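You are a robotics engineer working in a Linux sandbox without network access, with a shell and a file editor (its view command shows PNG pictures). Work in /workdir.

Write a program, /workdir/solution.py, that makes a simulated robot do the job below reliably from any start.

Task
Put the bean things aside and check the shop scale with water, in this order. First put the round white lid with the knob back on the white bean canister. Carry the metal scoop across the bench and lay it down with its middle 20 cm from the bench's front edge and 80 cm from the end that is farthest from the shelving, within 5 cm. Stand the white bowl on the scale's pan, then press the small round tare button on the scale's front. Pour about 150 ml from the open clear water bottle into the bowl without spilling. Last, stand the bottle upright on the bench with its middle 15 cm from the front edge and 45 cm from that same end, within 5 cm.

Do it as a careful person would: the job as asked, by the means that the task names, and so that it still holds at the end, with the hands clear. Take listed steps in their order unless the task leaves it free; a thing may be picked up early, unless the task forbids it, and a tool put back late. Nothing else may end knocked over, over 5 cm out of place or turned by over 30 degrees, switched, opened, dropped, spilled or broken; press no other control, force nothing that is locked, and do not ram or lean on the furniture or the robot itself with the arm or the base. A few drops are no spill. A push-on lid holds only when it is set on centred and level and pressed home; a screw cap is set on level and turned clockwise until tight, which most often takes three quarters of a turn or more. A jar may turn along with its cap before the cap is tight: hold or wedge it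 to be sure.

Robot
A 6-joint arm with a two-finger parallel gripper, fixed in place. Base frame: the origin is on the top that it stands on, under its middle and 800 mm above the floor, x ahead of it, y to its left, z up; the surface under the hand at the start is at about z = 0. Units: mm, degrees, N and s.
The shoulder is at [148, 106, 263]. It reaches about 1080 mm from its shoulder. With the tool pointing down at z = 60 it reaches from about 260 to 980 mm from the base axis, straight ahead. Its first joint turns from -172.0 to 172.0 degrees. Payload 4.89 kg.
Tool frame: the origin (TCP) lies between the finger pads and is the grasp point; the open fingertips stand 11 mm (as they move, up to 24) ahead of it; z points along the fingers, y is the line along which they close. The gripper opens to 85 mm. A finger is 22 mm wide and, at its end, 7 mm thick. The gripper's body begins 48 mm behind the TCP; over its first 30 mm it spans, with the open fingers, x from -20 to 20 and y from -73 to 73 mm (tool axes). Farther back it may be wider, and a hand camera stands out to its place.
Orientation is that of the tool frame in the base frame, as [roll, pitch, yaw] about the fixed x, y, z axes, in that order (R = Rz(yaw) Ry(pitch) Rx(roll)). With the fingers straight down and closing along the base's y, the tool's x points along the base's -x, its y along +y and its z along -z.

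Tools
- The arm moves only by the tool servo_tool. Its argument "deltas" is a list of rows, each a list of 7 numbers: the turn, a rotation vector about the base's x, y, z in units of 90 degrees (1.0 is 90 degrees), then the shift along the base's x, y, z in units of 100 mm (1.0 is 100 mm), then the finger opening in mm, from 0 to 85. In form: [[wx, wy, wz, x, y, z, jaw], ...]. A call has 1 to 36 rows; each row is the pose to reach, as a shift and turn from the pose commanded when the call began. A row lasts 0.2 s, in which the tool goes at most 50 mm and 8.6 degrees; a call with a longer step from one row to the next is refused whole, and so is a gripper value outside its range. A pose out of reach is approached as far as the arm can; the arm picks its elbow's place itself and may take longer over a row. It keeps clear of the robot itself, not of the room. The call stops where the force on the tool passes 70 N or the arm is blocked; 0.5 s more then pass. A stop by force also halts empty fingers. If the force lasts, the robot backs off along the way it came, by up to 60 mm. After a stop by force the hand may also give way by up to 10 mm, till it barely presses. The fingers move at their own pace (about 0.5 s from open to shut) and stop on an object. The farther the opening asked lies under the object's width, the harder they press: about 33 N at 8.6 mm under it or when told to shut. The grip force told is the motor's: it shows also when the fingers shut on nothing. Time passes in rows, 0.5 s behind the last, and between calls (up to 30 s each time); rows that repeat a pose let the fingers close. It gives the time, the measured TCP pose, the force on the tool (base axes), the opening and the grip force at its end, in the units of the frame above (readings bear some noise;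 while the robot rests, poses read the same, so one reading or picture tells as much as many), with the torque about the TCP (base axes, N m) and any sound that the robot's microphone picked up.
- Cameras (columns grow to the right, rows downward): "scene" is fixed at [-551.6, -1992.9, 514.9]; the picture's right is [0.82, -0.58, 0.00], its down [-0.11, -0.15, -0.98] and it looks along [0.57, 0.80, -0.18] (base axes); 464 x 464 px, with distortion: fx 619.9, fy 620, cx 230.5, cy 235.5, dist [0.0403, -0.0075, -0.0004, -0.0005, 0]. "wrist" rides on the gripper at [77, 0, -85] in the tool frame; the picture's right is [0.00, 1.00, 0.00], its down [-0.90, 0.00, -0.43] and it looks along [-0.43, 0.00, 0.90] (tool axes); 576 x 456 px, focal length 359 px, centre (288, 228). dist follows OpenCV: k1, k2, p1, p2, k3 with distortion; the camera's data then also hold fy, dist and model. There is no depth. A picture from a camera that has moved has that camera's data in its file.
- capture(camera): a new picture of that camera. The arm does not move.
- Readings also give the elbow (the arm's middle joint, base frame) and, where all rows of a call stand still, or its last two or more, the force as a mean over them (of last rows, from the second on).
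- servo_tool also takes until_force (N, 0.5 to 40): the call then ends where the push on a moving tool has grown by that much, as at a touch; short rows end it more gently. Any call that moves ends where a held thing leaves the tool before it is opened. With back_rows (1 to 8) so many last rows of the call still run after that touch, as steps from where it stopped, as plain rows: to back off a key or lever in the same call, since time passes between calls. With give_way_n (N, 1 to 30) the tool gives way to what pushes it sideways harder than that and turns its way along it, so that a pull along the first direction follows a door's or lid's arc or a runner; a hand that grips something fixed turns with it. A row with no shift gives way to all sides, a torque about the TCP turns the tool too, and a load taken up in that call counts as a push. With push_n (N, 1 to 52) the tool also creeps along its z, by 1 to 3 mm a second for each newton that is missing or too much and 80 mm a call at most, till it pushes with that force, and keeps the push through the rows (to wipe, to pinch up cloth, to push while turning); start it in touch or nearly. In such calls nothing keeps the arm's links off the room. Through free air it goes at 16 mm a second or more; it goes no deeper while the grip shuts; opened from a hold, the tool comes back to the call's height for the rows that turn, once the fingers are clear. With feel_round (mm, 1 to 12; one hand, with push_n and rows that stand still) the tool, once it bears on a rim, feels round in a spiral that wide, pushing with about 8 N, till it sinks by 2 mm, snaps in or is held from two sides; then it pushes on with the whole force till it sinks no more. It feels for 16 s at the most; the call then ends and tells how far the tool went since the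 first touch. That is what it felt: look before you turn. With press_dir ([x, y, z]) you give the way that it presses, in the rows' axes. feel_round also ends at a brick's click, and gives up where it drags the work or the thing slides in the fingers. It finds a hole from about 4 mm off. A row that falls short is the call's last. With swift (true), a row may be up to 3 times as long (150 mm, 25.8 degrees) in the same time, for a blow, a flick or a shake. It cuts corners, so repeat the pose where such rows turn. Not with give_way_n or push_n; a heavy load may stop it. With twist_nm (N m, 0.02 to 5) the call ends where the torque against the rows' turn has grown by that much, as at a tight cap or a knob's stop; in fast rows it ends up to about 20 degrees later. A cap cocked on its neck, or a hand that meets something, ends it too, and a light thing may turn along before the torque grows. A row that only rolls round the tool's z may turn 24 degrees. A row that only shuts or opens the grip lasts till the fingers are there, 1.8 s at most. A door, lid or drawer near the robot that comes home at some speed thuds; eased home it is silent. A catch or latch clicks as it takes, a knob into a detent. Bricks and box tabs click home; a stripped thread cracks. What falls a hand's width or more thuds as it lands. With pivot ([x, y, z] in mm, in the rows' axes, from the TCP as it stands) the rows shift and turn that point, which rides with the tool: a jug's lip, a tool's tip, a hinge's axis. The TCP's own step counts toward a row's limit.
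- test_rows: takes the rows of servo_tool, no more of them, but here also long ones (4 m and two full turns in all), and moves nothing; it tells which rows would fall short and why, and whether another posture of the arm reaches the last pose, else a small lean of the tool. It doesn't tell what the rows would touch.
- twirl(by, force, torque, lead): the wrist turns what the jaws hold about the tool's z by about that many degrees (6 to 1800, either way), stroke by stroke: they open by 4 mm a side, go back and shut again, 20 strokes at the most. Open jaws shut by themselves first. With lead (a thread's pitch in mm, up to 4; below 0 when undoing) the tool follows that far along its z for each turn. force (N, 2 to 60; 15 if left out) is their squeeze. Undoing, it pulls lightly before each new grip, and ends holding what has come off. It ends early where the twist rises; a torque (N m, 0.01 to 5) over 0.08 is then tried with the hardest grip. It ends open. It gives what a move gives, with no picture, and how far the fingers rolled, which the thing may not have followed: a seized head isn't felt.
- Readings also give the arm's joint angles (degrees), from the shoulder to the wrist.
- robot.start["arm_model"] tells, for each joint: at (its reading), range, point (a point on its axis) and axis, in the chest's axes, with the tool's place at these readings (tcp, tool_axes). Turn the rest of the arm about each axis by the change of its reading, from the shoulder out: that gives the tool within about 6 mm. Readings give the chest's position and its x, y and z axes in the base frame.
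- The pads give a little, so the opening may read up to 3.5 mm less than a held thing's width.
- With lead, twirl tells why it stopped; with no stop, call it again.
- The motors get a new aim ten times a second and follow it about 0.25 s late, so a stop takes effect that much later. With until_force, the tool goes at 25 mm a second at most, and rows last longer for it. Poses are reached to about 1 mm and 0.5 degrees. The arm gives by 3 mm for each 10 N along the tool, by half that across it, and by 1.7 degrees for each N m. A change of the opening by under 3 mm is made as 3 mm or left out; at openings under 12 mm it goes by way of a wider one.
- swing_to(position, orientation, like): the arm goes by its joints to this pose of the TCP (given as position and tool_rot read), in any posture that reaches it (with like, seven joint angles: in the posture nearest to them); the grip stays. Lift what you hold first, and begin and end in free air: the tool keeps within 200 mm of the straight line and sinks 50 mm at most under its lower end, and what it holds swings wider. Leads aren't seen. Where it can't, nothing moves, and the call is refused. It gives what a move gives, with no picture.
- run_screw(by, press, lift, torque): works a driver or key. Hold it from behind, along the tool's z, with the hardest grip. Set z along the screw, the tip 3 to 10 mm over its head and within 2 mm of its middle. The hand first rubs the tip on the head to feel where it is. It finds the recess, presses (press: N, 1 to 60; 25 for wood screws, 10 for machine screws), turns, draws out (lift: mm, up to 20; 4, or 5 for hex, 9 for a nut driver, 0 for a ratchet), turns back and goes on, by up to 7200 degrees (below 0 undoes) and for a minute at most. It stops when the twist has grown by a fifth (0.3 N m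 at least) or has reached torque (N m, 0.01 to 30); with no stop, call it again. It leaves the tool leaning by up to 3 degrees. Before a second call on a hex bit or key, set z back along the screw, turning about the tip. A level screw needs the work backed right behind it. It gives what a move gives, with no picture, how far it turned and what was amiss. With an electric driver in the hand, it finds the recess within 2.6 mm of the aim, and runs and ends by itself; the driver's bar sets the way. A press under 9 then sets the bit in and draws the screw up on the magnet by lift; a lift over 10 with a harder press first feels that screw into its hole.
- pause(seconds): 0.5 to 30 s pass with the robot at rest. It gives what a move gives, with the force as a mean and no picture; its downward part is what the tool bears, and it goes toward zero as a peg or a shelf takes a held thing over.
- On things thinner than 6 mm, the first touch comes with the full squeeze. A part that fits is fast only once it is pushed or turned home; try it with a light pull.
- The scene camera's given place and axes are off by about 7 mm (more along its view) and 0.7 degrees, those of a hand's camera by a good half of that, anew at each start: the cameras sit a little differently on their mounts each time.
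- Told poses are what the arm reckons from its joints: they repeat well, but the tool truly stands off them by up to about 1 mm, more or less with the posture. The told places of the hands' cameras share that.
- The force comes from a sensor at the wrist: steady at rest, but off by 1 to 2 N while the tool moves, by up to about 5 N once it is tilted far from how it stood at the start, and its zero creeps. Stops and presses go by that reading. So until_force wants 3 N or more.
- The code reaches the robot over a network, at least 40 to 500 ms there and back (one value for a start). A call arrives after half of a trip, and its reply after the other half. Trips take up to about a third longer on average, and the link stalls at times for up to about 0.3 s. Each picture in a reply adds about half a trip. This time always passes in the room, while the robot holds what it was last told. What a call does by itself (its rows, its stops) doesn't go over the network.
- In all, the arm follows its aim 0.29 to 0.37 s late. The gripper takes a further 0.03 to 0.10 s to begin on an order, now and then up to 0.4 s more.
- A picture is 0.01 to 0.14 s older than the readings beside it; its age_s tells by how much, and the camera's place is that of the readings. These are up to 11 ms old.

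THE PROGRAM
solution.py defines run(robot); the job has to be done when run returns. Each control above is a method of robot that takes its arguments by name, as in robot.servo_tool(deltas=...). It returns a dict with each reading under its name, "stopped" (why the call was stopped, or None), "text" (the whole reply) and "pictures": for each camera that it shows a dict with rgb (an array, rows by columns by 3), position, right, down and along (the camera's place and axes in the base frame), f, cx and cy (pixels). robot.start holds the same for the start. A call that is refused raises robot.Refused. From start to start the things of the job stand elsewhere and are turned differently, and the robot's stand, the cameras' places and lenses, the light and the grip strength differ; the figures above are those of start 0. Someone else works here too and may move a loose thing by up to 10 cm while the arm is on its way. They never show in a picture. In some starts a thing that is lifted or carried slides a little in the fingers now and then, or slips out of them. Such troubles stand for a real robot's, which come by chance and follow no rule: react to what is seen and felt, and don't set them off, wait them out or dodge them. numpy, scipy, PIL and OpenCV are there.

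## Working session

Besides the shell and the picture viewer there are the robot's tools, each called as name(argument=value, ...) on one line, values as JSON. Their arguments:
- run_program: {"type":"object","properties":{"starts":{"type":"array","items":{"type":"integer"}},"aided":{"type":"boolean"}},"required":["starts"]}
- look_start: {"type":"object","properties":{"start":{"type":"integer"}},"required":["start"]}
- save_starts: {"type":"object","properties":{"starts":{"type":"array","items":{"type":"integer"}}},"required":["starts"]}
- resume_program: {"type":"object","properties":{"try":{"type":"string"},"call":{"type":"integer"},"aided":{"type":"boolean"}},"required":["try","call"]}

Start 0 reads:
time_s: 0.0
position: [489.8, -183.2, 407.0]
tool_rot: [-180.0, 0.0, 179.9]
force: [0.0, 0.0, 0.0]
moment: [0.0, 0.0, 0.0]
opening: 85.1
gripper_force: 0.0
joint angles: [-39.8, -5.7, 0.0, 101.1, 95.3, 90.0, -39.7]
elbow: [32.0, 33.0, 685.8]
chest position: [-0.1, -0.1, 263.1]
chest axes: [[1.0, 0.0004, 0.0], [-0.0004, 1.0, 0.0], [0.0, 0.0, 1.0]]
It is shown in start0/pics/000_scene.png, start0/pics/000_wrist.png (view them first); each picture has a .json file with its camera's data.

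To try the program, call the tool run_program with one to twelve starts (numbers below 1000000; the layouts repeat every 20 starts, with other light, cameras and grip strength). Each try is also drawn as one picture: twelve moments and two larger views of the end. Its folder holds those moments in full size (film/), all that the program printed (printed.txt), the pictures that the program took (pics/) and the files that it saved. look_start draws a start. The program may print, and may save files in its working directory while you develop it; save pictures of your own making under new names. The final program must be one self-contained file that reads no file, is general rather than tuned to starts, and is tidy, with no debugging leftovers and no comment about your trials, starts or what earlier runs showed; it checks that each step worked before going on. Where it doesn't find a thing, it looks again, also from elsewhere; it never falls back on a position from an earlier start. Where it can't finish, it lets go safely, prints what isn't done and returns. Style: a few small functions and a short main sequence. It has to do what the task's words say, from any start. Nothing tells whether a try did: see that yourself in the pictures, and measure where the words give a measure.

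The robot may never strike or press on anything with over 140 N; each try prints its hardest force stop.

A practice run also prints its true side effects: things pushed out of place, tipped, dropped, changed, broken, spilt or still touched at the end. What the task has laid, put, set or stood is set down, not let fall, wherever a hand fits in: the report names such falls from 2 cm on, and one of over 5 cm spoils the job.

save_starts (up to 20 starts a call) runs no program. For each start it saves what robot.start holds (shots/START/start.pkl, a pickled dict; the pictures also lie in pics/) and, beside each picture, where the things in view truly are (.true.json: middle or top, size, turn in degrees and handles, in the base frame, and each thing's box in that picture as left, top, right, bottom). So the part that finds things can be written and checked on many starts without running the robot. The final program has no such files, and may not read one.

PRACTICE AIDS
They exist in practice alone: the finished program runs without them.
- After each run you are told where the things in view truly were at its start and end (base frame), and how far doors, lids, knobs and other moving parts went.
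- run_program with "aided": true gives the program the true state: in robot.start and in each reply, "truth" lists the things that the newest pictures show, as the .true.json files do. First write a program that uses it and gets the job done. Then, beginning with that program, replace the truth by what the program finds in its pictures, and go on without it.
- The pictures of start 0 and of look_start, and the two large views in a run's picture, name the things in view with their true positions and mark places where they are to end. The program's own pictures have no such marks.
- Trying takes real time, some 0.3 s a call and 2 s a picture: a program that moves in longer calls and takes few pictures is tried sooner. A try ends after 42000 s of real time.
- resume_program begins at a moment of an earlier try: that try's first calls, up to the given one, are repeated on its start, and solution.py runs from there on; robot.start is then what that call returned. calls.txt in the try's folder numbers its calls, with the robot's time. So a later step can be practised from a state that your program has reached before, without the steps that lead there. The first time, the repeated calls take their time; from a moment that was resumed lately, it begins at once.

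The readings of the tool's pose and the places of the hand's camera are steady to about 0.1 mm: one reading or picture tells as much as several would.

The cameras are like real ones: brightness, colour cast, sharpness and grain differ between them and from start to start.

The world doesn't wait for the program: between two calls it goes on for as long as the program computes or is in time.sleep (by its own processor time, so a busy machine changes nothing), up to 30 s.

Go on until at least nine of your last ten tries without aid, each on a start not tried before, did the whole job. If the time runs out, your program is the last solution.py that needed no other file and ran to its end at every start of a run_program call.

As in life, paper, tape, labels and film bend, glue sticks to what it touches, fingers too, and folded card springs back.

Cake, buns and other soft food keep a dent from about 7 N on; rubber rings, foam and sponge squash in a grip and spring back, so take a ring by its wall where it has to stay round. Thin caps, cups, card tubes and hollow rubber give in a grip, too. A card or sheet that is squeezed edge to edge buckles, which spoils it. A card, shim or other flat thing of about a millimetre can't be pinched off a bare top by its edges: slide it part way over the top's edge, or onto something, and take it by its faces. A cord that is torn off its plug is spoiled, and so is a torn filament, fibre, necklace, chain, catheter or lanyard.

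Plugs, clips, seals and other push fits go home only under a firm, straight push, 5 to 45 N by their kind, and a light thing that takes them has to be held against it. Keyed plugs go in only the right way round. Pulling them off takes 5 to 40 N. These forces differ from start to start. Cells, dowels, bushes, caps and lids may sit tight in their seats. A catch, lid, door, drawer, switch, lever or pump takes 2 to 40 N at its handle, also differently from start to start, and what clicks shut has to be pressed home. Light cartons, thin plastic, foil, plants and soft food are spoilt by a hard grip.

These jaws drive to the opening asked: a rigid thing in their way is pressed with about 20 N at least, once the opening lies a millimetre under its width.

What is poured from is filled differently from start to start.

```bash
cd /workdir; ls -laR . | head -50; cat start0/pics/*.json; nproc; free -g; python3 -V; python3 -c "import numpy, scipy, cv2, PIL; print(numpy.__version__, scipy.__version__, cv2.__version__, PIL.__version__)"; pip list 2>/dev/null
```

```text
.:
total 16
drwxr-xr-x  4 agent agent 4096 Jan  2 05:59 .
drwxr-xr-x 22 root  root  4096 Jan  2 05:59 ..
drwxr-xr-x  2 agent agent 4096 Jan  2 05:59 pics
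drwxr-xr-x  3 agent agent 4096 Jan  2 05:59 start0

./pics:
total 8
drwxr-xr-x 2 agent agent 4096 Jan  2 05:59 .
drwxr-xr-x 4 agent agent 4096 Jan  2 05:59 ..

./start0:
total 12
drwxr-xr-x 3 agent agent 4096 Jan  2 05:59 .
drwxr-xr-x 4 agent agent 4096 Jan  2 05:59 ..
drwxr-xr-x 2 agent agent 4096 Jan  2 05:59 pics

./start0/pics:
total 672
drwxr-xr-x 2 agent agent   4096 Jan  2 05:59 .
drwxr-xr-x 3 agent agent   4096 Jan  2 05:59 ..
-rw-r--r-- 1 agent agent    275 Jan  1  1970 000_scene.json
-rw-r--r-- 1 agent agent 288245 Jan  1  1970 000_scene.png
-rw-r--r-- 1 agent agent    195 Jan  1  1970 000_wrist.json
-rw-r--r-- 1 agent agent 377883 Jan  1  1970 000_wrist.png
{"position": [-551.6, -1992.9, 514.9], "right": [0.8179, -0.5753, 0.0], "down": [-0.106, -0.1507, -0.9829], "along": [0.5655, 0.8039, -0.1843], "f": 619.9, "cx": 230.5, "cy": 235.5, "fy": 620.0, "dist": [0.0403, -0.0075, -0.0004, -0.0005, 0], "model": "radial", "age_s": 0.1}{"position": [413.1, -182.7, 489.3], "right": [0.0016, 1.0, -0.0007], "down": [0.9027, -0.0012, 0.4304], "along": [0.4304, -0.0012, -0.9027], "f": 358.6, "cx": 288.0, "cy": 228.0, "age_s": 0.029}2
               total        used        free      shared  buff/cache   available
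Mem:               3           0           3           0           0           3
Swap:              0           0           0
Python 3.13.15
2.3.5 1.16.1 4.12.0 12.3.0
```

View /workdir/start0/pics/000_scene.png

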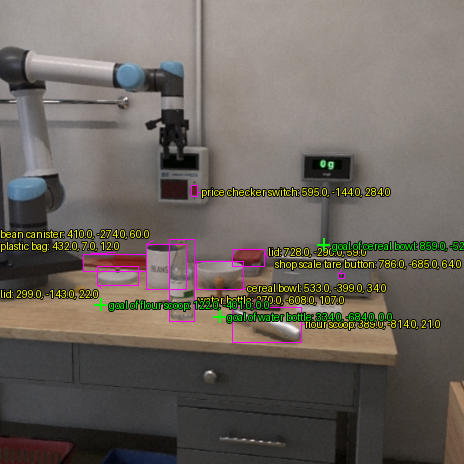

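View /workdir/start0/pics/000_wrist.png

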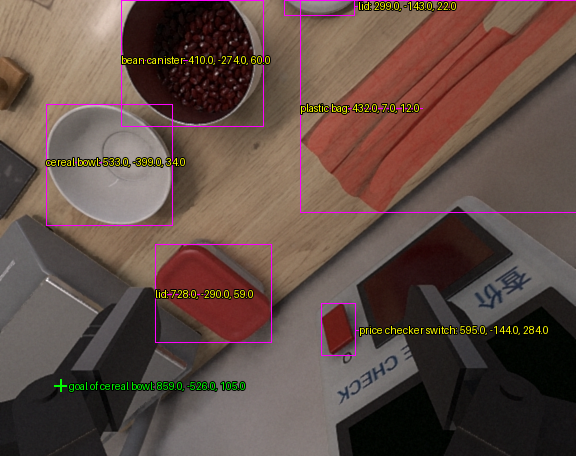

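save_starts(starts=[0,1,2,3,4,5,6,7,8,9,10,11,12,13,14,15,16,17,18,19])

```text
shots/0: start.pkl, pics/000_scene.true.json, pics/000_wrist.true.json
shots/1: start.pkl, pics/000_scene.true.json, pics/000_wrist.true.json
shots/2: start.pkl, pics/000_scene.true.json, pics/000_wrist.true.json
shots/3: start.pkl, pics/000_scene.true.json, pics/000_wrist.true.json
shots/4: start.pkl, pics/000_scene.true.json, pics/000_wrist.true.json
shots/5: start.pkl, pics/000_scene.true.json, pics/000_wrist.true.json
shots/6: start.pkl, pics/000_scene.true.json, pics/000_wrist.true.json
shots/7: start.pkl, pics/000_scene.true.json, pics/000_wrist.true.json
shots/8: start.pkl, pics/000_scene.true.json, pics/000_wrist.true.json
shots/9: start.pkl, pics/000_scene.true.json, pics/000_wrist.true.json
shots/10: start.pkl, pics/000_scene.true.json, pics/000_wrist.true.json
shots/11: start.pkl, pics/000_scene.true.json, pics/000_wrist.true.json
shots/12: start.pkl, pics/000_scene.true.json, pics/000_wrist.true.json
shots/13: start.pkl, pics/000_scene.true.json, pics/000_wrist.true.json
shots/14: start.pkl, pics/000_scene.true.json, pics/000_wrist.true.json
shots/15: start.pkl, pics/000_scene.true.json, pics/000_wrist.true.json
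shots/16: start.pkl, pics/000_scene.true.json, pics/000_wrist.true.json
shots/17: start.pkl, pics/000_scene.true.json, pics/000_wrist.true.json
shots/18: start.pkl, pics/000_scene.true.json, pics/000_wrist.true.json
shots/19: start.pkl, pics/000_scene.true.json, pics/000_wrist.true.json
```

look_start(start=1)

```text
time_s: 0.0
position: [262.5, -590.7, 322.6]
tool_rot: [-180.0, 0.0, -180.0]
force: [0.0, 0.0, 0.0]
moment: [0.0, 0.0, 0.0]
opening: 85.1
gripper_force: 0.1
joint angles: [-83.5, 18.0, 0.0, 87.1, 105.2, 90.0, -83.5]
elbow: [82.0, -130.0, 667.1]
chest position: [-0.1, 0.0, 262.9]
chest axes: [[1.0, 0.0004, 0.0], [-0.0004, 1.0, 0.0], [0.0, 0.0, 1.0]]
pictures: runs/002_start1/pics/000_scene.png, runs/002_start1/pics/000_wrist.png
```

```bash
cd /workdir; ls -R shots/0 runs; cat shots/0/pics/*.true.json; python3 -c "
import pickle
d=pickle.load(open('shots/0/start.pkl','rb'))
for k,v in d.items():
    if k=='pictures':
        for c,p in v.items(): print(c,{a:(b if a!='rgb' else b.shape) for a,b in p.items()})
    else: print(k,v)
"
```

```text
runs:
002_start1

runs/002_start1:
pics

runs/002_start1/pics:
000_scene.json
000_scene.png
000_wrist.json
000_wrist.png

shots/0:
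pics
start.pkl

shots/0/pics:
000_scene.json
000_scene.png
000_scene.true.json
000_wrist.json
000_wrist.png
000_wrist.true.json
{"time_s": 0.0, "things": [{"name": "bean canister", "centre": [410.0, -274.0, 60.0], "size": [126.0, 126.0, 120.0], "yaw": -51.0, "tilt": 0, "foot_top_z": [0.0, 120.0], "box": [146, 244, 186, 289]}, {"name": "flour scoop", "centre": [389.0, -814.0, 21.0], "size": [219.0, 75.0, 41.0], "yaw": 100.0, "tilt": 0, "foot_top_z": [0.0, 41.0], "handles": [[376.0, -750.0, 25.0]], "box": [232, 307, 301, 342]}, {"name": "packing bench top", "top": [267.0, -256.0, 0.0], "size": [1584.0, 799.0], "yaw": -45.0}, {"name": "cereal bowl", "centre": [533.0, -399.0, 34.0], "size": [150.0, 148.0, 68.0], "yaw": 41.0, "tilt": 0, "foot_top_z": [0.0, 68.0], "box": [196, 261, 243, 289]}, {"name": "shop scale pan", "top": [859.0, -526.0, 105.0], "size": [296.0, 220.0], "yaw": -45.0}, {"name": "shop scale tare button", "centre": [786.0, -685.0, 64.0], "handles": [[786.0, -685.0, 66.0]], "moves": "slides", "axis": [0.36, 0.36, -0.86], "now": -0.0, "shut_open": [0.0, 2.0], "box": [338, 273, 344, 278]}, {"name": "water bottle", "centre": [270.0, -608.0, 107.0], "size": [64.0, 64.0, 213.0], "yaw": 47.0, "tilt": 0, "foot_top_z": [0.0, 213.0], "box": [169, 239, 194, 321]}, {"name": "price checker switch", "centre": [595.0, -144.0, 284.0], "moves": "turns", "axis": [0.71, -0.71, 0.0], "pivot": [596.0, -143.0, 284.0], "now": -7.0, "shut_open": [-7.0, 7.0], "box": [191, 185, 197, 196]}, {"name": "lid", "centre": [728.0, -290.0, 59.0], "size": [170.0, 98.0, 17.0], "yaw": 45.0, "tilt": 0, "foot_top_z": [51.0, 68.0], "box": [232, 249, 264, 266]}, {"name": "lid", "centre": [299.0, -143.0, 22.0], "size": [132.0, 132.0, 44.0], "yaw": -45.0, "tilt": 0, "foot_top_z": [0.0, 44.0], "handles":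 [[299.0, -143.0, 39.0]], "box": [97, 266, 138, 285]}, {"name": "plastic bag", "centre": [432.0, 7.0, 12.0], "corners": [[614.0, -46.0, 24.0], [315.0, 189.0, 11.0], [232.0, 103.0, 18.0], [510.0, -166.0, 20.0]], "top_z": 41.0, "own_corners": [[510.0, -166.0, 20.0], [614.0, -46.0, 24.0], [315.0, 189.0, 11.0], [232.0, 103.0, 18.0]], "lies_open": 0.68, "box": [83, 254, 146, 271]}]}{"time_s": 0.0, "things": [{"name": "bean canister", "centre": [410.0, -274.0, 60.0], "size": [126.0, 126.0, 120.0], "yaw": -51.0, "tilt": 0, "foot_top_z": [0.0, 120.0], "box": [121, 0, 263, 126]}, {"name": "flour scoop", "centre": [389.0, -814.0, 21.0], "size": [219.0, 75.0, 41.0], "yaw": 100.0, "tilt": 0, "foot_top_z": [0.0, 41.0], "handles": [[376.0, -750.0, 25.0]]}, {"name": "packing bench top", "top": [267.0, -256.0, 0.0], "size": [1584.0, 799.0], "yaw": -45.0}, {"name": "cereal bowl", "centre": [533.0, -399.0, 34.0], "size": [150.0, 148.0, 68.0], "yaw": 41.0, "tilt": 0, "foot_top_z": [0.0, 68.0], "box": [46, 104, 172, 225]}, {"name": "shop scale pan", "top": [859.0, -526.0, 105.0], "size": [296.0, 220.0], "yaw": -45.0}, {"name": "shop scale tare button", "centre": [786.0, -685.0, 64.0], "handles": [[786.0, -685.0, 66.0]], "moves": "slides", "axis": [0.36, 0.36, -0.86], "now": -0.0, "shut_open": [0.0, 2.0]}, {"name": "water bottle", "centre": [270.0, -608.0, 107.0], "size": [64.0, 64.0, 213.0], "yaw": 47.0, "tilt": 0, "foot_top_z": [0.0, 213.0]}, {"name": "price checker switch", "centre": [595.0, -144.0, 284.0], "moves": "turns", "axis": [0.71, -0.71, 0.0], "pivot": [596.0, -143.0, 284.0], "now": -7.0, "shut_open": [-7.0, 7.0], "box": [321, 303, 355, 355]}, {"name": "lid", "centre": [728.0, -290.0, 59.0], "size": [170.0, 98.0, 17.0], "yaw": 45.0, "tilt": 0, "foot_top_z": [51.0, 68.0], "box": [155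, 244, 271, 342]}, {"name": "lid", "centre": [299.0, -143.0, 22.0], "size": [132.0, 132.0, 44.0], "yaw": -45.0, "tilt": 0, "foot_top_z": [0.0, 44.0], "handles": [[299.0, -143.0, 39.0]], "box": [284, 0, 354, 15]}, {"name": "plastic bag", "centre": [432.0, 7.0, 12.0], "corners": [[614.0, -46.0, 24.0], [315.0, 189.0, 11.0], [232.0, 103.0, 18.0], [510.0, -166.0, 20.0]], "top_z": 41.0, "own_corners": [[510.0, -166.0, 20.0], [614.0, -46.0, 24.0], [315.0, 189.0, 11.0], [232.0, 103.0, 18.0]], "lies_open": 0.68, "box": [300, 0, 576, 212]}]}stopped None
text time_s: 0.0
position: [489.8, -183.2, 407.0]
tool_rot: [-180.0, 0.0, 179.9]
force: [0.0, 0.0, 0.0]
moment: [0.0, 0.0, 0.0]
opening: 85.1
gripper_force: 0.0
joint angles: [-39.8, -5.7, 0.0, 101.1, 95.3, 90.0, -39.7]
elbow: [32.0, 33.0, 685.8]
chest position: [-0.1, -0.1, 263.1]
chest axes: [[1.0, 0.0004, 0.0], [-0.0004, 1.0, 0.0], [0.0, 0.0, 1.0]]
time_s 0.0
position [489.8, -183.2, 407.0]
tool_rot [-180.0, 0.0, 179.9]
force [0.0, 0.0, 0.0]
moment [0.0, 0.0, 0.0]
opening 85.1
gripper_force 0.0
joint angles [-39.8, -5.7, 0.0, 101.1, 95.3, 90.0, -39.7]
elbow [32.0, 33.0, 685.8]
chest position [-0.1, -0.1, 263.1]
chest axes [[1.0, 0.0004, 0.0], [-0.0004, 1.0, 0.0], [0.0, 0.0, 1.0]]
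scene {'position': array([ -551.6, -1992.9,   514.9]), 'right': array([ 0.8179, -0.5753,  0.    ]), 'down': array([-0.106 , -0.1507, -0.9829]), 'along': array([ 0.5655,  0.8039, -0.1843]), 'f': 619.9, 'cx': 230.5, 'cy': 235.5, 'fy': 620.0, 'dist': array([ 0.0403, -0.0075, -0.0004, -0.0005,  0.    ]), 'model': 'radial', 'age_s': 0.1, 'rgb': (464, 464, 3)}
wrist {'position': array([ 413.1, -182.7,  489.3]), 'right': array([ 1.6e-03,  1.0e+00, -7.0e-04]), 'down': array([ 0.9027, -0.0012,  0.4304]), 'along': array([ 0.4304, -0.0012, -0.9027]), 'f': 358.6, 'cx': 288.0, 'cy': 228.0, 'age_s': 0.029, 'rgb': (456, 576, 3)}
arm_model {'at': [-39.81, -5.73, 0.0, 101.1, 95.31, 89.99, -39.73], 'range': [[-170.0, 170.0], [-95.0, 112.0], [0.0, 0.0], [2.0, 164.0], [-66.0, 273.0], [-170.0, 170.0], [-175.0, 175.0]], 'point': [[60.0, 0.0, 0.0], [148.4, 106.0, 0.0], [148.4, 106.0, 0.0], [31.9, 32.5, 422.9], [331.7, -217.3, 386.2], [413.0, -119.8, 386.2], [489.7, -183.7, 286.1]], 'axis': [[0.0, 0.0, 1.0], [0.6403, 0.7681, 0.0], [0.0, 0.0, 0.0], [0.6403, 0.7681, 0.0], [-0.6403, -0.7681, 0.0], [-0.7681, 0.6403, 0.001], [-0.0007, 0.0008, -1.0]], 'slides': [False, False, False, False, False, False, False], 'tcp': [489.6, -183.6, 144.1], 'tool_axes': [[-1.0, 0.0016, 0.0007], [0.0016, 1.0, 0.0008], [-0.0007, 0.0008, -1.0]]}
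```

View /workdir/runs/002_start1/pics/000_scene.png

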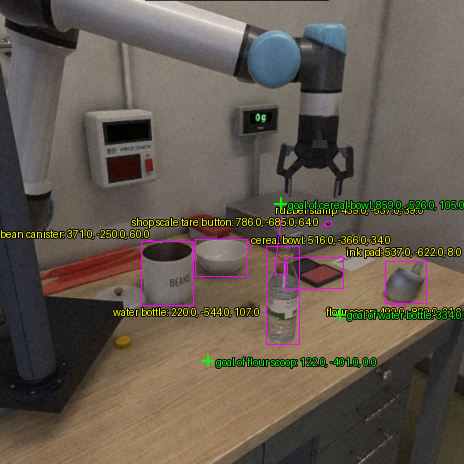

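View /workdir/runs/002_start1/pics/000_wrist.png

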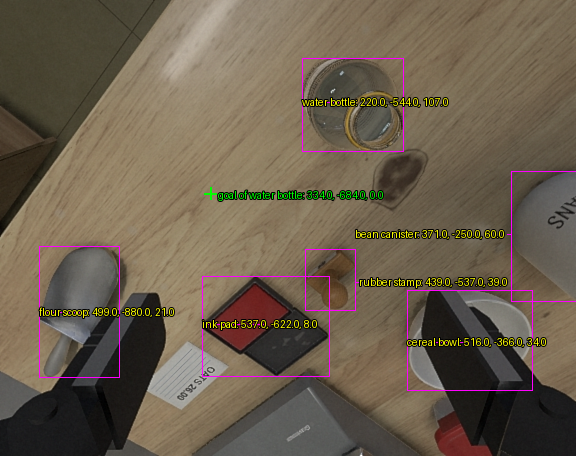

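```bash
cd /workdir; mkdir -p dev; cat > dev/tab.py <<'E'
import pickle, json, numpy as np
from PIL import Image, ImageDraw
import collections
rows=collections.defaultdict(list)
for s in range(20):
    d=pickle.load(open(f'shots/{s}/start.pkl','rb'))
    th={}
    for c in ('scene','wrist'):
        for t in json.load(open(f'shots/{s}/pics/000_{c}.true.json'))['things']:
            th[(t['name'],str(t.get('centre',t.get('top'))))]=t
    p=d['pictures']['scene']
    print(s,d['position'],d['tool_rot'],d['joint angles'],d['chest position'],'cam',p['position'],p['along'],p['f'],p['rgb'].shape,d['pictures']['wrist']['f'],d['pictures']['wrist']['rgb'].shape, list(d['pictures']['wrist'].keys())[8:])
    for (n,_),t in th.items():
        rows[n].append((s,t.get('centre',t.get('top')),t.get('size'),t.get('yaw'),t.get('handles')))
for n,r in rows.items():
    print(n)
    for x in r: print('  ',*x)
for c in ('scene','wrist'):
  for h in range(2):
    W,H=(464,464) if c=='scene' else (576,456)
    im=Image.new('RGB',(W*4,H*3))
    for i in range(10):
        s=h*10+i
        a=Image.open(f'shots/{s}/pics/000_{c}.png').convert('RGB'); ImageDraw.Draw(a).text((5,5),str(s),fill=(255,255,0))
        im.paste(a,((i%4)*W,(i//4)*H))
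    im.save(f'dev/sheet_{c}{h}.png')
E
python3 dev/tab.py
```

```text
0 [489.8, -183.2, 407.0] [-180.0, 0.0, 179.9] [-39.8, -5.7, 0.0, 101.1, 95.3, 90.0, -39.7] [-0.1, -0.1, 263.1] cam [ -551.6 -1992.9   514.9] [ 0.5655  0.8039 -0.1843] 619.9 (464, 464, 3) 358.6 (456, 576, 3) ['rgb']
1 [262.5, -590.7, 322.6] [-180.0, 0.0, -180.0] [-83.5, 18.0, 0.0, 87.1, 105.2, 90.0, -83.5] [-0.1, 0.0, 262.9] cam [-583.6 -539.5  564.8] [ 0.9195  0.12   -0.3744] 429.5 (464, 464, 3) 358.6 (456, 576, 3) ['rgb']
2 [526.5, -294.7, 353.2] [180.0, 0.0, -180.0] [-46.4, 7.3, 0.0, 95.9, 103.2, 90.0, -46.3] [0.1, -0.0, 262.9] cam [ -300.3 -1123.1   576.4] [ 0.6874  0.5954 -0.4159] 536.5 (464, 464, 3) 358.6 (456, 576, 3) ['rgb']
3 [418.6, 154.9, 329.9] [180.0, -0.1, -180.0] [3.3, -15.2, 0.0, 120.1, 104.9, 90.0, 3.3] [0.1, -0.0, 263.0] cam [ 159.6 -900.8  586.3] [ 0.3655  0.8452 -0.3899] 551.3 (464, 464, 3) 358.6 (456, 576, 3) ['rgb']
4 [552.5, -125.2, 350.0] [-180.0, 0.0, -180.0] [-29.5, 1.4, 0.0, 102.8, 104.2, 90.0, -29.6] [-0.2, -0.1, 263.1] cam [  12.4 -790.5  456.2] [ 0.5418  0.7922 -0.2809] 504.7 (464, 464, 3) 358.6 (456, 576, 3) ['rgb']
5 [279.6, -486.0, 382.3] [-180.0, 0.0, -180.0] [-80.3, 3.9, 0.0, 95.3, 99.2, 90.0, -80.3] [0.0, -0.1, 262.9] cam [ -372.8 -1126.4   627.7] [ 0.7028  0.5458 -0.4562] 441.8 (464, 464, 3) 358.6 (456, 576, 3) ['rgb']
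6 [392.9, -460.7, 323.6] [-180.0, 0.0, -180.0] [-67.8, 10.5, 0.0, 96.5, 107.1, 90.0, -67.8] [-0.2, 0.0, 263.0] cam [-598.3 -628.7  557. ] [ 0.9226  0.1418 -0.3588] 453.0 (464, 464, 3) 358.6 (456, 576, 3) ['rgb']
7 [496.9, -346.9, 389.7] [-180.0, 0.0, 179.9] [-52.4, 7.2, 0.0, 90.6, 97.8, 90.0, -52.3] [-0.2, 0.1, 263.0] cam [-117.3 -766.8  473.4] [ 0.6608  0.6927 -0.2888] 500.0 (464, 464, 3) 358.6 (456, 576, 3) ['rgb']
8 [565.3, 114.9, 303.9] [180.0, 0.0, 179.9] [-2.1, 4.7, 0.0, 106.3, 111.0, 90.0, -2.1] [0.0, 0.2, 263.2] cam [1069.3 -928.8  451.1] [-0.3137  0.8982 -0.308 ] 470.7 (464, 464, 3) 358.6 (456, 576, 3) ['rgb']
9 [501.2, -301.8, 316.6] [-180.0, 0.0, -180.0] [-48.9, 6.2, 0.0, 102.7, 108.9, 90.0, -48.9] [-0.1, -0.1, 263.0] cam [-608.8 -715.9  488.1] [ 0.9236  0.2473 -0.2929] 443.4 (464, 464, 3) 358.6 (456, 576, 3) ['rgb']
10 [247.2, 420.9, 408.6] [-180.0, 0.0, -180.0] [49.1, -6.7, 0.0, 101.8, 95.1, 90.0, 49.1] [0.0, -0.2, 263.1] cam [1084.2 -688.7  770.5] [-0.4957  0.7616 -0.4175] 596.5 (464, 464, 3) 358.6 (456, 576, 3) ['rgb']
11 [426.0, -306.7, 392.2] [-180.0, 0.0, 180.0] [-56.3, -4.1, 0.0, 101.8, 97.7, 90.0, -56.3] [0.0, -0.1, 262.9] cam [ -46.4 -794.7  465.5] [ 0.5821  0.7641 -0.2782] 564.1 (464, 464, 3) 358.6 (456, 576, 3) ['rgb']
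12 [458.8, -370.2, 366.5] [180.0, 0.0, 179.9] [-57.1, 5.8, 0.0, 95.6, 101.4, 90.0, -57.0] [-0.2, -0.1, 262.8] cam [ -267.3 -1193.    351.6] [ 0.6998  0.6875 -0.1941] 536.1 (464, 464, 3) 358.6 (456, 576, 3) ['rgb']
13 [320.6, -294.8, 304.9] [180.0, 0.0, 180.0] [-68.4, -13.6, 0.0, 122.9, 109.3, 90.0, -68.5] [0.1, 0.0, 263.0] cam [-530.1 -580.4  605.5] [ 0.898   0.1781 -0.4024] 401.8 (464, 464, 3) 358.6 (456, 576, 3) ['rgb']
14 [347.5, -448.0, 362.9] [180.0, 0.0, -179.9] [-71.9, 4.3, 0.0, 97.8, 102.1, 90.0, -71.9] [0.0, 0.1, 263.2] cam [   98.6 -1310.8   615.6] [ 0.4087  0.7888 -0.459 ] 450.9 (464, 464, 3) 358.6 (456, 576, 3) ['rgb']
15 [442.9, -355.4, 315.9] [-180.0, 0.0, -180.0] [-57.7, 4.7, 0.0, 104.5, 109.1, 90.0, -57.7] [0.2, -0.0, 262.9] cam [ -291.3 -1170.5   512.4] [ 0.7028  0.6186 -0.3513] 402.3 (464, 464, 3) 358.6 (456, 576, 3) ['rgb']
16 [343.0, -442.4, 336.5] [-180.0, -0.1, 180.0] [-72.1, 4.2, 0.0, 101.8, 106.0, 90.1, -72.2] [-0.2, 0.0, 263.1] cam [-1001.1  -463.7   505.6] [ 0.9734  0.023  -0.2281] 619.9 (464, 464, 3) 358.6 (456, 576, 3) ['rgb']
17 [511.1, -2.6, 358.7] [-180.0, 0.0, -179.9] [-17.6, -7.0, 0.0, 109.4, 102.4, 90.0, -17.7] [-0.2, -0.1, 263.0] cam [-590.  -726.3  386.4] [ 0.9394  0.2813 -0.1959] 458.4 (464, 464, 3) 358.6 (456, 576, 3) ['rgb']
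18 [429.0, -169.9, 341.8] [-179.9, 0.0, -179.9] [-44.0, -13.3, 0.0, 117.0, 103.8, 90.0, -44.1] [-0.0, -0.0, 263.0] cam [ -112.6 -1328.2   448.5] [ 0.5492  0.7782 -0.3046] 476.7 (464, 464, 3) 358.6 (456, 576, 3) ['rgb']
19 [508.0, -195.1, 312.9] [-180.0, 0.0, -179.9] [-39.5, 0.1, 0.0, 109.7, 109.9, 90.0, -39.5] [0.1, -0.0, 262.9] cam [  106.6 -1361.7   601.1] [ 0.4034  0.8017 -0.4411] 478.3 (464, 464, 3) 358.6 (456, 576, 3) ['rgb']
bean canister
   0 [410.0, -274.0, 60.0] [126.0, 126.0, 120.0] -51.0 None
   1 [371.0, -250.0, 60.0] [126.0, 126.0, 120.0] -45.0 None
   2 [471.0, -287.0, 60.0] [126.0, 126.0, 120.0] 22.0 None
   3 [494.0, 142.0, 60.0] [126.0, 126.0, 120.0] 55.0 None
   4 [494.0, 124.0, 60.0] [126.0, 126.0, 120.0] 5.0 None
   5 [382.0, -278.0, 60.0] [126.0, 126.0, 120.0] 36.0 None
   6 [436.0, -288.0, 60.0] [126.0, 126.0, 120.0] 97.0 None
   7 [480.0, 57.0, 60.0] [126.0, 126.0, 120.0] 158.0 None
   8 [490.0, 127.0, 60.0] [126.0, 126.0, 120.0] 105.0 None
   9 [449.0, -220.0, 60.0] [126.0, 126.0, 120.0] 136.0 None
   10 [180.0, 371.0, 60.0] [126.0, 126.0, 120.0] 45.0 None
   11 [529.0, 146.0, 60.0] [126.0, 126.0, 120.0] 44.0 None
   12 [501.0, -225.0, 60.0] [126.0, 126.0, 120.0] -163.0 None
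   13 [484.0, -136.0, 60.0] [126.0, 126.0, 120.0] 97.0 None
   14 [406.0, -215.0, 60.0] [126.0, 126.0, 120.0] -45.0 None
   15 [406.0, -215.0, 60.0] [126.0, 126.0, 120.0] -45.0 None
   16 [441.0, -298.0, 60.0] [126.0, 126.0, 120.0] -177.0 None
   17 [478.0, -198.0, 60.0] [126.0, 126.0, 120.0] 38.0 None
   18 [396.0, -249.0, 60.0] [126.0, 126.0, 120.0] -46.0 None
   19 [453.0, -236.0, 60.0] [126.0, 126.0, 120.0] 126.0 None
flour scoop
   0 [389.0, -814.0, 21.0] [219.0, 75.0, 41.0] 100.0 [[376.0, -750.0, 25.0]]
   1 [499.0, -880.0, 21.0] [219.0, 75.0, 41.0] -29.0 [[557.0, -911.0, 25.0]]
   2 [384.0, -726.0, 21.0] [219.0, 75.0, 41.0] 86.0 [[387.0, -661.0, 25.0]]
   3 [742.0, -209.0, 21.0] [219.0, 75.0, 41.0] 17.0 [[804.0, -189.0, 25.0]]
   4 [863.0, -165.0, 21.0] [219.0, 75.0, 41.0] -180.0 [[798.0, -166.0, 25.0]]
   5 [437.0, -913.0, 21.0] [219.0, 75.0, 41.0] 103.0 [[421.0, -849.0, 25.0]]
   6 [517.0, -881.0, 21.0] [219.0, 75.0, 41.0] -108.0 [[498.0, -944.0, 25.0]]
   7 [937.0, -219.0, 21.0] [219.0, 75.0, 41.0] 48.0 [[979.0, -169.0, 25.0]]
   8 [845.0, -228.0, 21.0] [219.0, 75.0, 41.0] -65.0 [[874.0, -287.0, 25.0]]
   9 [518.0, -875.0, 21.0] [219.0, 75.0, 41.0] -92.0 [[518.0, -940.0, 25.0]]
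   10 [783.0, 510.0, 21.0] [219.0, 75.0, 41.0] -47.0 [[828.0, 463.0, 25.0]]
   11 [786.0, -223.0, 21.0] [219.0, 75.0, 41.0] 12.0 [[850.0, -208.0, 25.0]]
   12 [366.0, -724.0, 21.0] [219.0, 75.0, 41.0] 147.0 [[311.0, -689.0, 25.0]]
   13 [573.0, -861.0, 21.0] [219.0, 75.0, 41.0] -92.0 [[572.0, -926.0, 25.0]]
   14 [405.0, -677.0, 21.0] [219.0, 75.0, 41.0] -9.0 [[470.0, -687.0, 25.0]]
   15 [462.0, -902.0, 21.0] [219.0, 75.0, 41.0] 137.0 [[413.0, -858.0, 25.0]]
   16 [342.0, -773.0, 21.0] [219.0, 75.0, 41.0] -68.0 [[368.0, -833.0, 25.0]]
   17 [483.0, -830.0, 21.0] [219.0, 75.0, 41.0] 174.0 [[417.0, -824.0, 25.0]]
   18 [467.0, -858.0, 21.0] [219.0, 75.0, 41.0] 110.0 [[444.0, -797.0, 25.0]]
   19 [376.0, -699.0, 21.0] [219.0, 75.0, 41.0] -98.0 [[368.0, -764.0, 25.0]]
packing bench top
   0 [267.0, -256.0, 0.0] [1584.0, 799.0] -45.0 None
   1 [267.0, -256.0, 0.0] [1584.0, 799.0] -45.0 None
   2 [302.0, -221.0, 0.0] [1584.0, 799.0] -45.0 None
   3 [370.0, 57.0, 0.0] [1584.0, 799.0] 0.0 None
   4 [370.0, 57.0, 0.0] [1584.0, 799.0] 0.0 None
   5 [267.0, -256.0, 0.0] [1584.0, 799.0] -45.0 None
   6 [267.0, -256.0, 0.0] [1584.0, 799.0] -45.0 None
   7 [370.0, 58.0, 0.0] [1584.0, 799.0] 0.0 None
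   8 [370.0, 57.0, 0.0] [1584.0, 799.0] 0.0 None
   9 [267.0, -256.0, 0.0] [1584.0, 799.0] -45.0 None
   10 [186.0, 267.0, 0.0] [1584.0, 799.0] 45.0 None
   11 [370.0, 57.0, 0.0] [1584.0, 799.0] 0.0 None
   12 [302.0, -221.0, 0.0] [1584.0, 799.0] -45.0 None
   13 [302.0, -150.0, 0.0] [1584.0, 799.0] -45.0 None
   14 [302.0, -221.0, 0.0] [1584.0, 799.0] -45.0 None
   15 [302.0, -221.0, 0.0] [1584.0, 799.0] -45.0 None
   16 [267.0, -256.0, 0.0] [1584.0, 799.0] -45.0 None
   17 [302.0, -221.0, 0.0] [1584.0, 799.0] -45.0 None
   18 [302.0, -221.0, 0.0] [1584.0, 799.0] -45.0 None
cereal bowl
   0 [533.0, -399.0, 34.0] [150.0, 148.0, 68.0] 41.0 None
   1 [516.0, -366.0, 34.0] [150.0, 148.0, 68.0] 13.0 None
   2 [629.0, -375.0, 34.0] [150.0, 148.0, 68.0] -45.0 None
   3 [710.0, 180.0, 34.0] [150.0, 148.0, 68.0] 0.0 None
   4 [660.0, 157.0, 34.0] [150.0, 148.0, 68.0] -92.0 None
   5 [592.0, -423.0, 34.0] [150.0, 148.0, 68.0] -55.0 None
   6 [594.0, -410.0, 34.0] [150.0, 148.0, 68.0] -45.0 None
   7 [710.0, 180.0, 34.0] [150.0, 148.0, 68.0] 0.0 None
   8 [663.0, 162.0, 34.0] [150.0, 148.0, 68.0] 4.0 None
   9 [535.0, -387.0, 34.0] [150.0, 148.0, 68.0] -70.0 None
   10 [303.0, 544.0, 34.0] [150.0, 148.0, 68.0] -148.0 None
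   11 [710.0, 180.0, 34.0] [150.0, 148.0, 68.0] 0.0 None
   12 [629.0, -375.0, 34.0] [150.0, 148.0, 68.0] -45.0 None
   13 [632.0, -326.0, 34.0] [150.0, 148.0, 68.0] -44.0 None
   14 [542.0, -347.0, 34.0] [150.0, 148.0, 68.0] 98.0 None
   15 [539.0, -331.0, 34.0] [150.0, 148.0, 68.0] -34.0 None
   16 [594.0, -410.0, 34.0] [150.0, 148.0, 68.0] -45.0 None
   17 [629.0, -375.0, 34.0] [150.0, 148.0, 68.0] -45.0 None
   18 [563.0, -349.0, 34.0] [150.0, 148.0, 68.0] -33.0 None
   19 [579.0, -354.0, 34.0] [150.0, 148.0, 68.0] 124.0 None
shop scale pan
   0 [859.0, -526.0, 105.0] [296.0, 220.0] -45.0 None
   1 [859.0, -526.0, 105.0] [296.0, 220.0] -45.0 None
   2 [894.0, -491.0, 105.0] [296.0, 220.0] -45.0 None
   3 [980.0, 285.0, 105.0] [296.0, 220.0] 0.0 None
   4 [980.0, 285.0, 105.0] [296.0, 220.0] 0.0 None
   5 [859.0, -526.0, 105.0] [296.0, 220.0] -45.0 None
   6 [859.0, -526.0, 105.0] [296.0, 220.0] -45.0 None
   7 [980.0, 285.0, 105.0] [296.0, 220.0] 0.0 None
   8 [980.0, 285.0, 105.0] [296.0, 220.0] 0.0 None
   9 [859.0, -527.0, 105.0] [296.0, 220.0] -45.0 None
   10 [456.0, 859.0, 105.0] [296.0, 220.0] 45.0 None
   11 [980.0, 285.0, 105.0] [296.0, 220.0] 0.0 None
   12 [894.0, -491.0, 105.0] [296.0, 220.0] -45.0 None
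   13 [895.0, -420.0, 105.0] [296.0, 220.0] -45.0 None
   14 [895.0, -491.0, 105.0] [296.0, 220.0] -45.0 None
   15 [894.0, -491.0, 105.0] [296.0, 220.0] -45.0 None
   16 [859.0, -527.0, 105.0] [296.0, 220.0] -45.0 None
   17 [895.0, -491.0, 105.0] [296.0, 220.0] -45.0 None
   18 [895.0, -491.0, 105.0] [296.0, 220.0] -45.0 None
   19 [895.0, -491.0, 105.0] [296.0, 220.0] -45.0 None
shop scale tare button
   0 [786.0, -685.0, 64.0] None None [[786.0, -685.0, 66.0]]
   1 [786.0, -685.0, 64.0] None None [[786.0, -685.0, 66.0]]
   2 [821.0, -650.0, 64.0] None None [[821.0, -650.0, 66.0]]
   3 [1040.0, 121.0, 64.0] None None [[1040.0, 121.0, 66.0]]
   4 [1040.0, 121.0, 64.0] None None [[1040.0, 121.0, 66.0]]
   5 [786.0, -685.0, 64.0] None None [[786.0, -685.0, 66.0]]
   6 [786.0, -685.0, 64.0] None None [[786.0, -685.0, 66.0]]
   7 [1040.0, 121.0, 64.0] None None [[1040.0, 121.0, 66.0]]
   8 [1040.0, 121.0, 64.0] None None [[1040.0, 121.0, 66.0]]
   10 [614.0, 786.0, 64.0] None None [[615.0, 785.0, 66.0]]
   11 [1040.0, 121.0, 64.0] None None [[1040.0, 121.0, 66.0]]
   12 [821.0, -650.0, 64.0] None None [[821.0, -650.0, 66.0]]
   14 [822.0, -649.0, 64.0] None None [[821.0, -650.0, 66.0]]
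   15 [821.0, -650.0, 64.0] None None [[821.0, -650.0, 66.0]]
   16 [786.0, -685.0, 64.0] None None [[785.0, -685.0, 66.0]]
   17 [822.0, -649.0, 64.0] None None [[821.0, -650.0, 66.0]]
   18 [822.0, -649.0, 64.0] None None [[821.0, -650.0, 66.0]]
   19 [822.0, -649.0, 64.0] None None [[821.0, -650.0, 66.0]]
water bottle
   0 [270.0, -608.0, 107.0] [64.0, 64.0, 213.0] 47.0 None
   1 [220.0, -544.0, 107.0] [64.0, 64.0, 213.0] -149.0 None
   2 [260.0, -583.0, 107.0] [64.0, 64.0, 213.0] -82.0 None
   3 [542.0, -305.0, 107.0] [64.0, 64.0, 213.0] -12.0 None
   4 [599.0, -209.0, 107.0] [64.0, 64.0, 213.0] 41.0 None
   5 [343.0, -415.0, 107.0] [64.0, 64.0, 213.0] -43.0 None
   6 [199.0, -582.0, 107.0] [64.0, 64.0, 213.0] 93.0 None
   7 [648.0, 49.0, 107.0] [64.0, 64.0, 213.0] -108.0 None
   8 [365.0, 10.0, 107.0] [64.0, 64.0, 213.0] 180.0 None
   9 [245.0, -731.0, 107.0] [64.0, 64.0, 213.0] -64.0 None
   10 [415.0, 315.0, 107.0] [64.0, 64.0, 213.0] 33.0 None
   11 [573.0, -254.0, 107.0] [64.0, 64.0, 213.0] -47.0 None
   12 [395.0, -433.0, 107.0] [64.0, 64.0, 213.0] 74.0 None
   13 [270.0, -619.0, 107.0] [64.0, 64.0, 213.0] -29.0 None
   14 [354.0, -483.0, 107.0] [64.0, 64.0, 213.0] -56.0 None
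   15 [188.0, -631.0, 107.0] [64.0, 64.0, 213.0] -73.0 None
   16 [281.0, -474.0, 107.0] [64.0, 64.0, 213.0] 133.0 None
   17 [345.0, -500.0, 107.0] [64.0, 64.0, 213.0] 125.0 None
   18 [260.0, -580.0, 107.0] [64.0, 64.0, 213.0] 90.0 None
   19 [251.0, -603.0, 107.0] [64.0, 64.0, 213.0] 61.0 None
price checker switch
   0 [595.0, -144.0, 284.0] None None None
   2 [630.0, -109.0, 284.0] None None None
   3 [523.0, 369.0, 284.0] None None None
   6 [595.0, -144.0, 284.0] None None None
   8 [523.0, 369.0, 284.0] None None None
   9 [595.0, -145.0, 284.0] None None None
   10 [74.0, 595.0, 284.0] None None None
   12 [630.0, -109.0, 284.0] None None None
   13 [630.0, -38.0, 284.0] None None None
   14 [630.0, -109.0, 284.0] None None None
   15 [630.0, -109.0, 284.0] None None None
   16 [595.0, -145.0, 284.0] None None None
   17 [630.0, -109.0, 284.0] None None None
   18 [630.0, -109.0, 284.0] None None None
   19 [630.0, -109.0, 284.0] None None None
lid
   0 [728.0, -290.0, 59.0] [170.0, 98.0, 17.0] 45.0 None
   0 [299.0, -143.0, 22.0] [132.0, 132.0, 44.0] -45.0 [[299.0, -143.0, 39.0]]
   2 [764.0, -255.0, 59.0] [170.0, 98.0, 17.0] 45.0 None
   2 [334.0, -108.0, 22.0] [132.0, 132.0, 44.0] -45.0 [[334.0, -108.0, 39.0]]
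   3 [313.0, 160.0, 22.0] [132.0, 132.0, 44.0] 0.0 [[313.0, 160.0, 39.0]]
   3 [250.0, 0.0, 7.0] [32.0, 32.0, 13.0] 0.0 None
   6 [299.0, -143.0, 22.0] [132.0, 132.0, 44.0] -45.0 [[299.0, -143.0, 39.0]]
   8 [720.0, 360.0, 59.0] [170.0, 98.0, 17.0] 90.0 None
   8 [313.0, 160.0, 22.0] [132.0, 132.0, 44.0] 0.0 [[313.0, 160.0, 39.0]]
   8 [250.0, 0.0, 7.0] [32.0, 32.0, 13.0] 0.0 None
   9 [728.0, -290.0, 59.0] [170.0, 98.0, 17.0] 45.0 None
   9 [299.0, -143.0, 22.0] [132.0, 132.0, 44.0] -45.0 [[299.0, -143.0, 39.0]]
   10 [73.0, 299.0, 22.0] [132.0, 132.0, 44.0] 45.0 [[73.0, 299.0, 39.0]]
   12 [764.0, -255.0, 59.0] [170.0, 98.0, 17.0] 45.0 None
   13 [334.0, -37.0, 22.0] [132.0, 132.0, 44.0] -45.0 [[334.0, -37.0, 39.0]]
   15 [334.0, -108.0, 22.0] [132.0, 132.0, 44.0] -45.0 [[334.0, -108.0, 39.0]]
   15 [764.0, -255.0, 59.0] [170.0, 98.0, 17.0] 45.0 None
   15 [177.0, -177.0, 7.0] [32.0, 32.0, 13.0] -45.0 None
   16 [299.0, -143.0, 22.0] [132.0, 132.0, 44.0] -45.0 [[299.0, -143.0, 39.0]]
   16 [141.0, -212.0, 7.0] [32.0, 32.0, 13.0] -45.0 None
   17 [334.0, -108.0, 22.0] [132.0, 132.0, 44.0] -45.0 [[334.0, -108.0, 39.0]]
   18 [334.0, -108.0, 22.0] [132.0, 132.0, 44.0] -45.0 [[334.0, -108.0, 39.0]]
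   18 [177.0, -177.0, 7.0] [32.0, 32.0, 13.0] -45.0 None
   18 [764.0, -254.0, 59.0] [170.0, 98.0, 17.0] 45.0 None
   19 [334.0, -108.0, 22.0] [132.0, 132.0, 44.0] -45.0 [[334.0, -108.0, 39.0]]
   19 [764.0, -254.0, 59.0] [170.0, 98.0, 17.0] 45.0 None
   19 [177.0, -177.0, 7.0] [32.0, 32.0, 13.0] -45.0 None
plastic bag
   0 [432.0, 7.0, 12.0] None None None
   3 [301.0, 361.0, 12.0] None None None
   9 [432.0, 7.0, 12.0] None None None
   17 [468.0, 43.0, 12.0] None None None
   18 [468.0, 43.0, 12.0] None None None
   19 [468.0, 43.0, 12.0] None None None
rubber stamp
   1 [439.0, -537.0, 39.0] [62.0, 32.0, 78.0] -45.0 [[439.0, -537.0, 61.0]]
   2 [474.0, -502.0, 39.0] [62.0, 32.0, 78.0] -45.0 [[474.0, -502.0, 61.0]]
   3 [690.0, -20.0, 39.0] [62.0, 32.0, 78.0] 0.0 [[690.0, -20.0, 61.0]]
   4 [690.0, -20.0, 39.0] [62.0, 32.0, 78.0] 0.0 [[690.0, -20.0, 61.0]]
   5 [439.0, -537.0, 39.0] [62.0, 32.0, 78.0] -45.0 [[439.0, -537.0, 61.0]]
   6 [439.0, -537.0, 39.0] [62.0, 32.0, 78.0] -45.0 [[439.0, -537.0, 61.0]]
   8 [690.0, -20.0, 39.0] [62.0, 32.0, 78.0] 0.0 [[690.0, -20.0, 61.0]]
   9 [438.0, -537.0, 39.0] [62.0, 32.0, 78.0] -45.0 [[438.0, -537.0, 61.0]]
   10 [467.0, 438.0, 39.0] [62.0, 32.0, 78.0] 45.0 [[467.0, 438.0, 61.0]]
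   12 [474.0, -502.0, 39.0] [62.0, 32.0, 78.0] -45.0 [[474.0, -502.0, 61.0]]
   13 [474.0, -431.0, 39.0] [62.0, 32.0, 78.0] -45.0 [[474.0, -431.0, 61.0]]
   14 [474.0, -502.0, 39.0] [62.0, 32.0, 78.0] -45.0 [[474.0, -502.0, 61.0]]
   15 [474.0, -502.0, 39.0] [62.0, 32.0, 78.0] -45.0 [[474.0, -502.0, 61.0]]
   16 [438.0, -537.0, 39.0] [62.0, 32.0, 78.0] -45.0 [[438.0, -537.0, 61.0]]
   19 [474.0, -502.0, 39.0] [62.0, 32.0, 78.0] -45.0 [[474.0, -502.0, 61.0]]
ink pad
   1 [537.0, -622.0, 8.0] [110.0, 144.0, 16.0] -45.0 None
   4 [820.0, -10.0, 8.0] [110.0, 144.0, 16.0] 0.0 None
   6 [537.0, -622.0, 8.0] [110.0, 144.0, 16.0] -45.0 None
   8 [820.0, -10.0, 8.0] [110.0, 144.0, 16.0] 0.0 None
   12 [573.0, -587.0, 8.0] [110.0, 144.0, 16.0] -45.0 None
   13 [573.0, -516.0, 8.0] [110.0, 144.0, 16.0] -45.0 None
   14 [573.0, -587.0, 8.0] [110.0, 144.0, 16.0] -45.0 None
   15 [573.0, -587.0, 8.0] [110.0, 144.0, 16.0] -45.0 None
   16 [537.0, -622.0, 8.0] [110.0, 144.0, 16.0] -45.0 None
food box
   2 [764.0, -255.0, 30.0] [162.0, 90.0, 61.0] 45.0 None
   8 [720.0, 360.0, 30.0] [162.0, 90.0, 61.0] 90.0 None
   9 [728.0, -290.0, 30.0] [162.0, 90.0, 61.0] 45.0 None
   15 [764.0, -255.0, 30.0] [162.0, 90.0, 61.0] 45.0 None
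   19 [764.0, -254.0, 30.0] [162.0, 90.0, 61.0] 45.0 None
```

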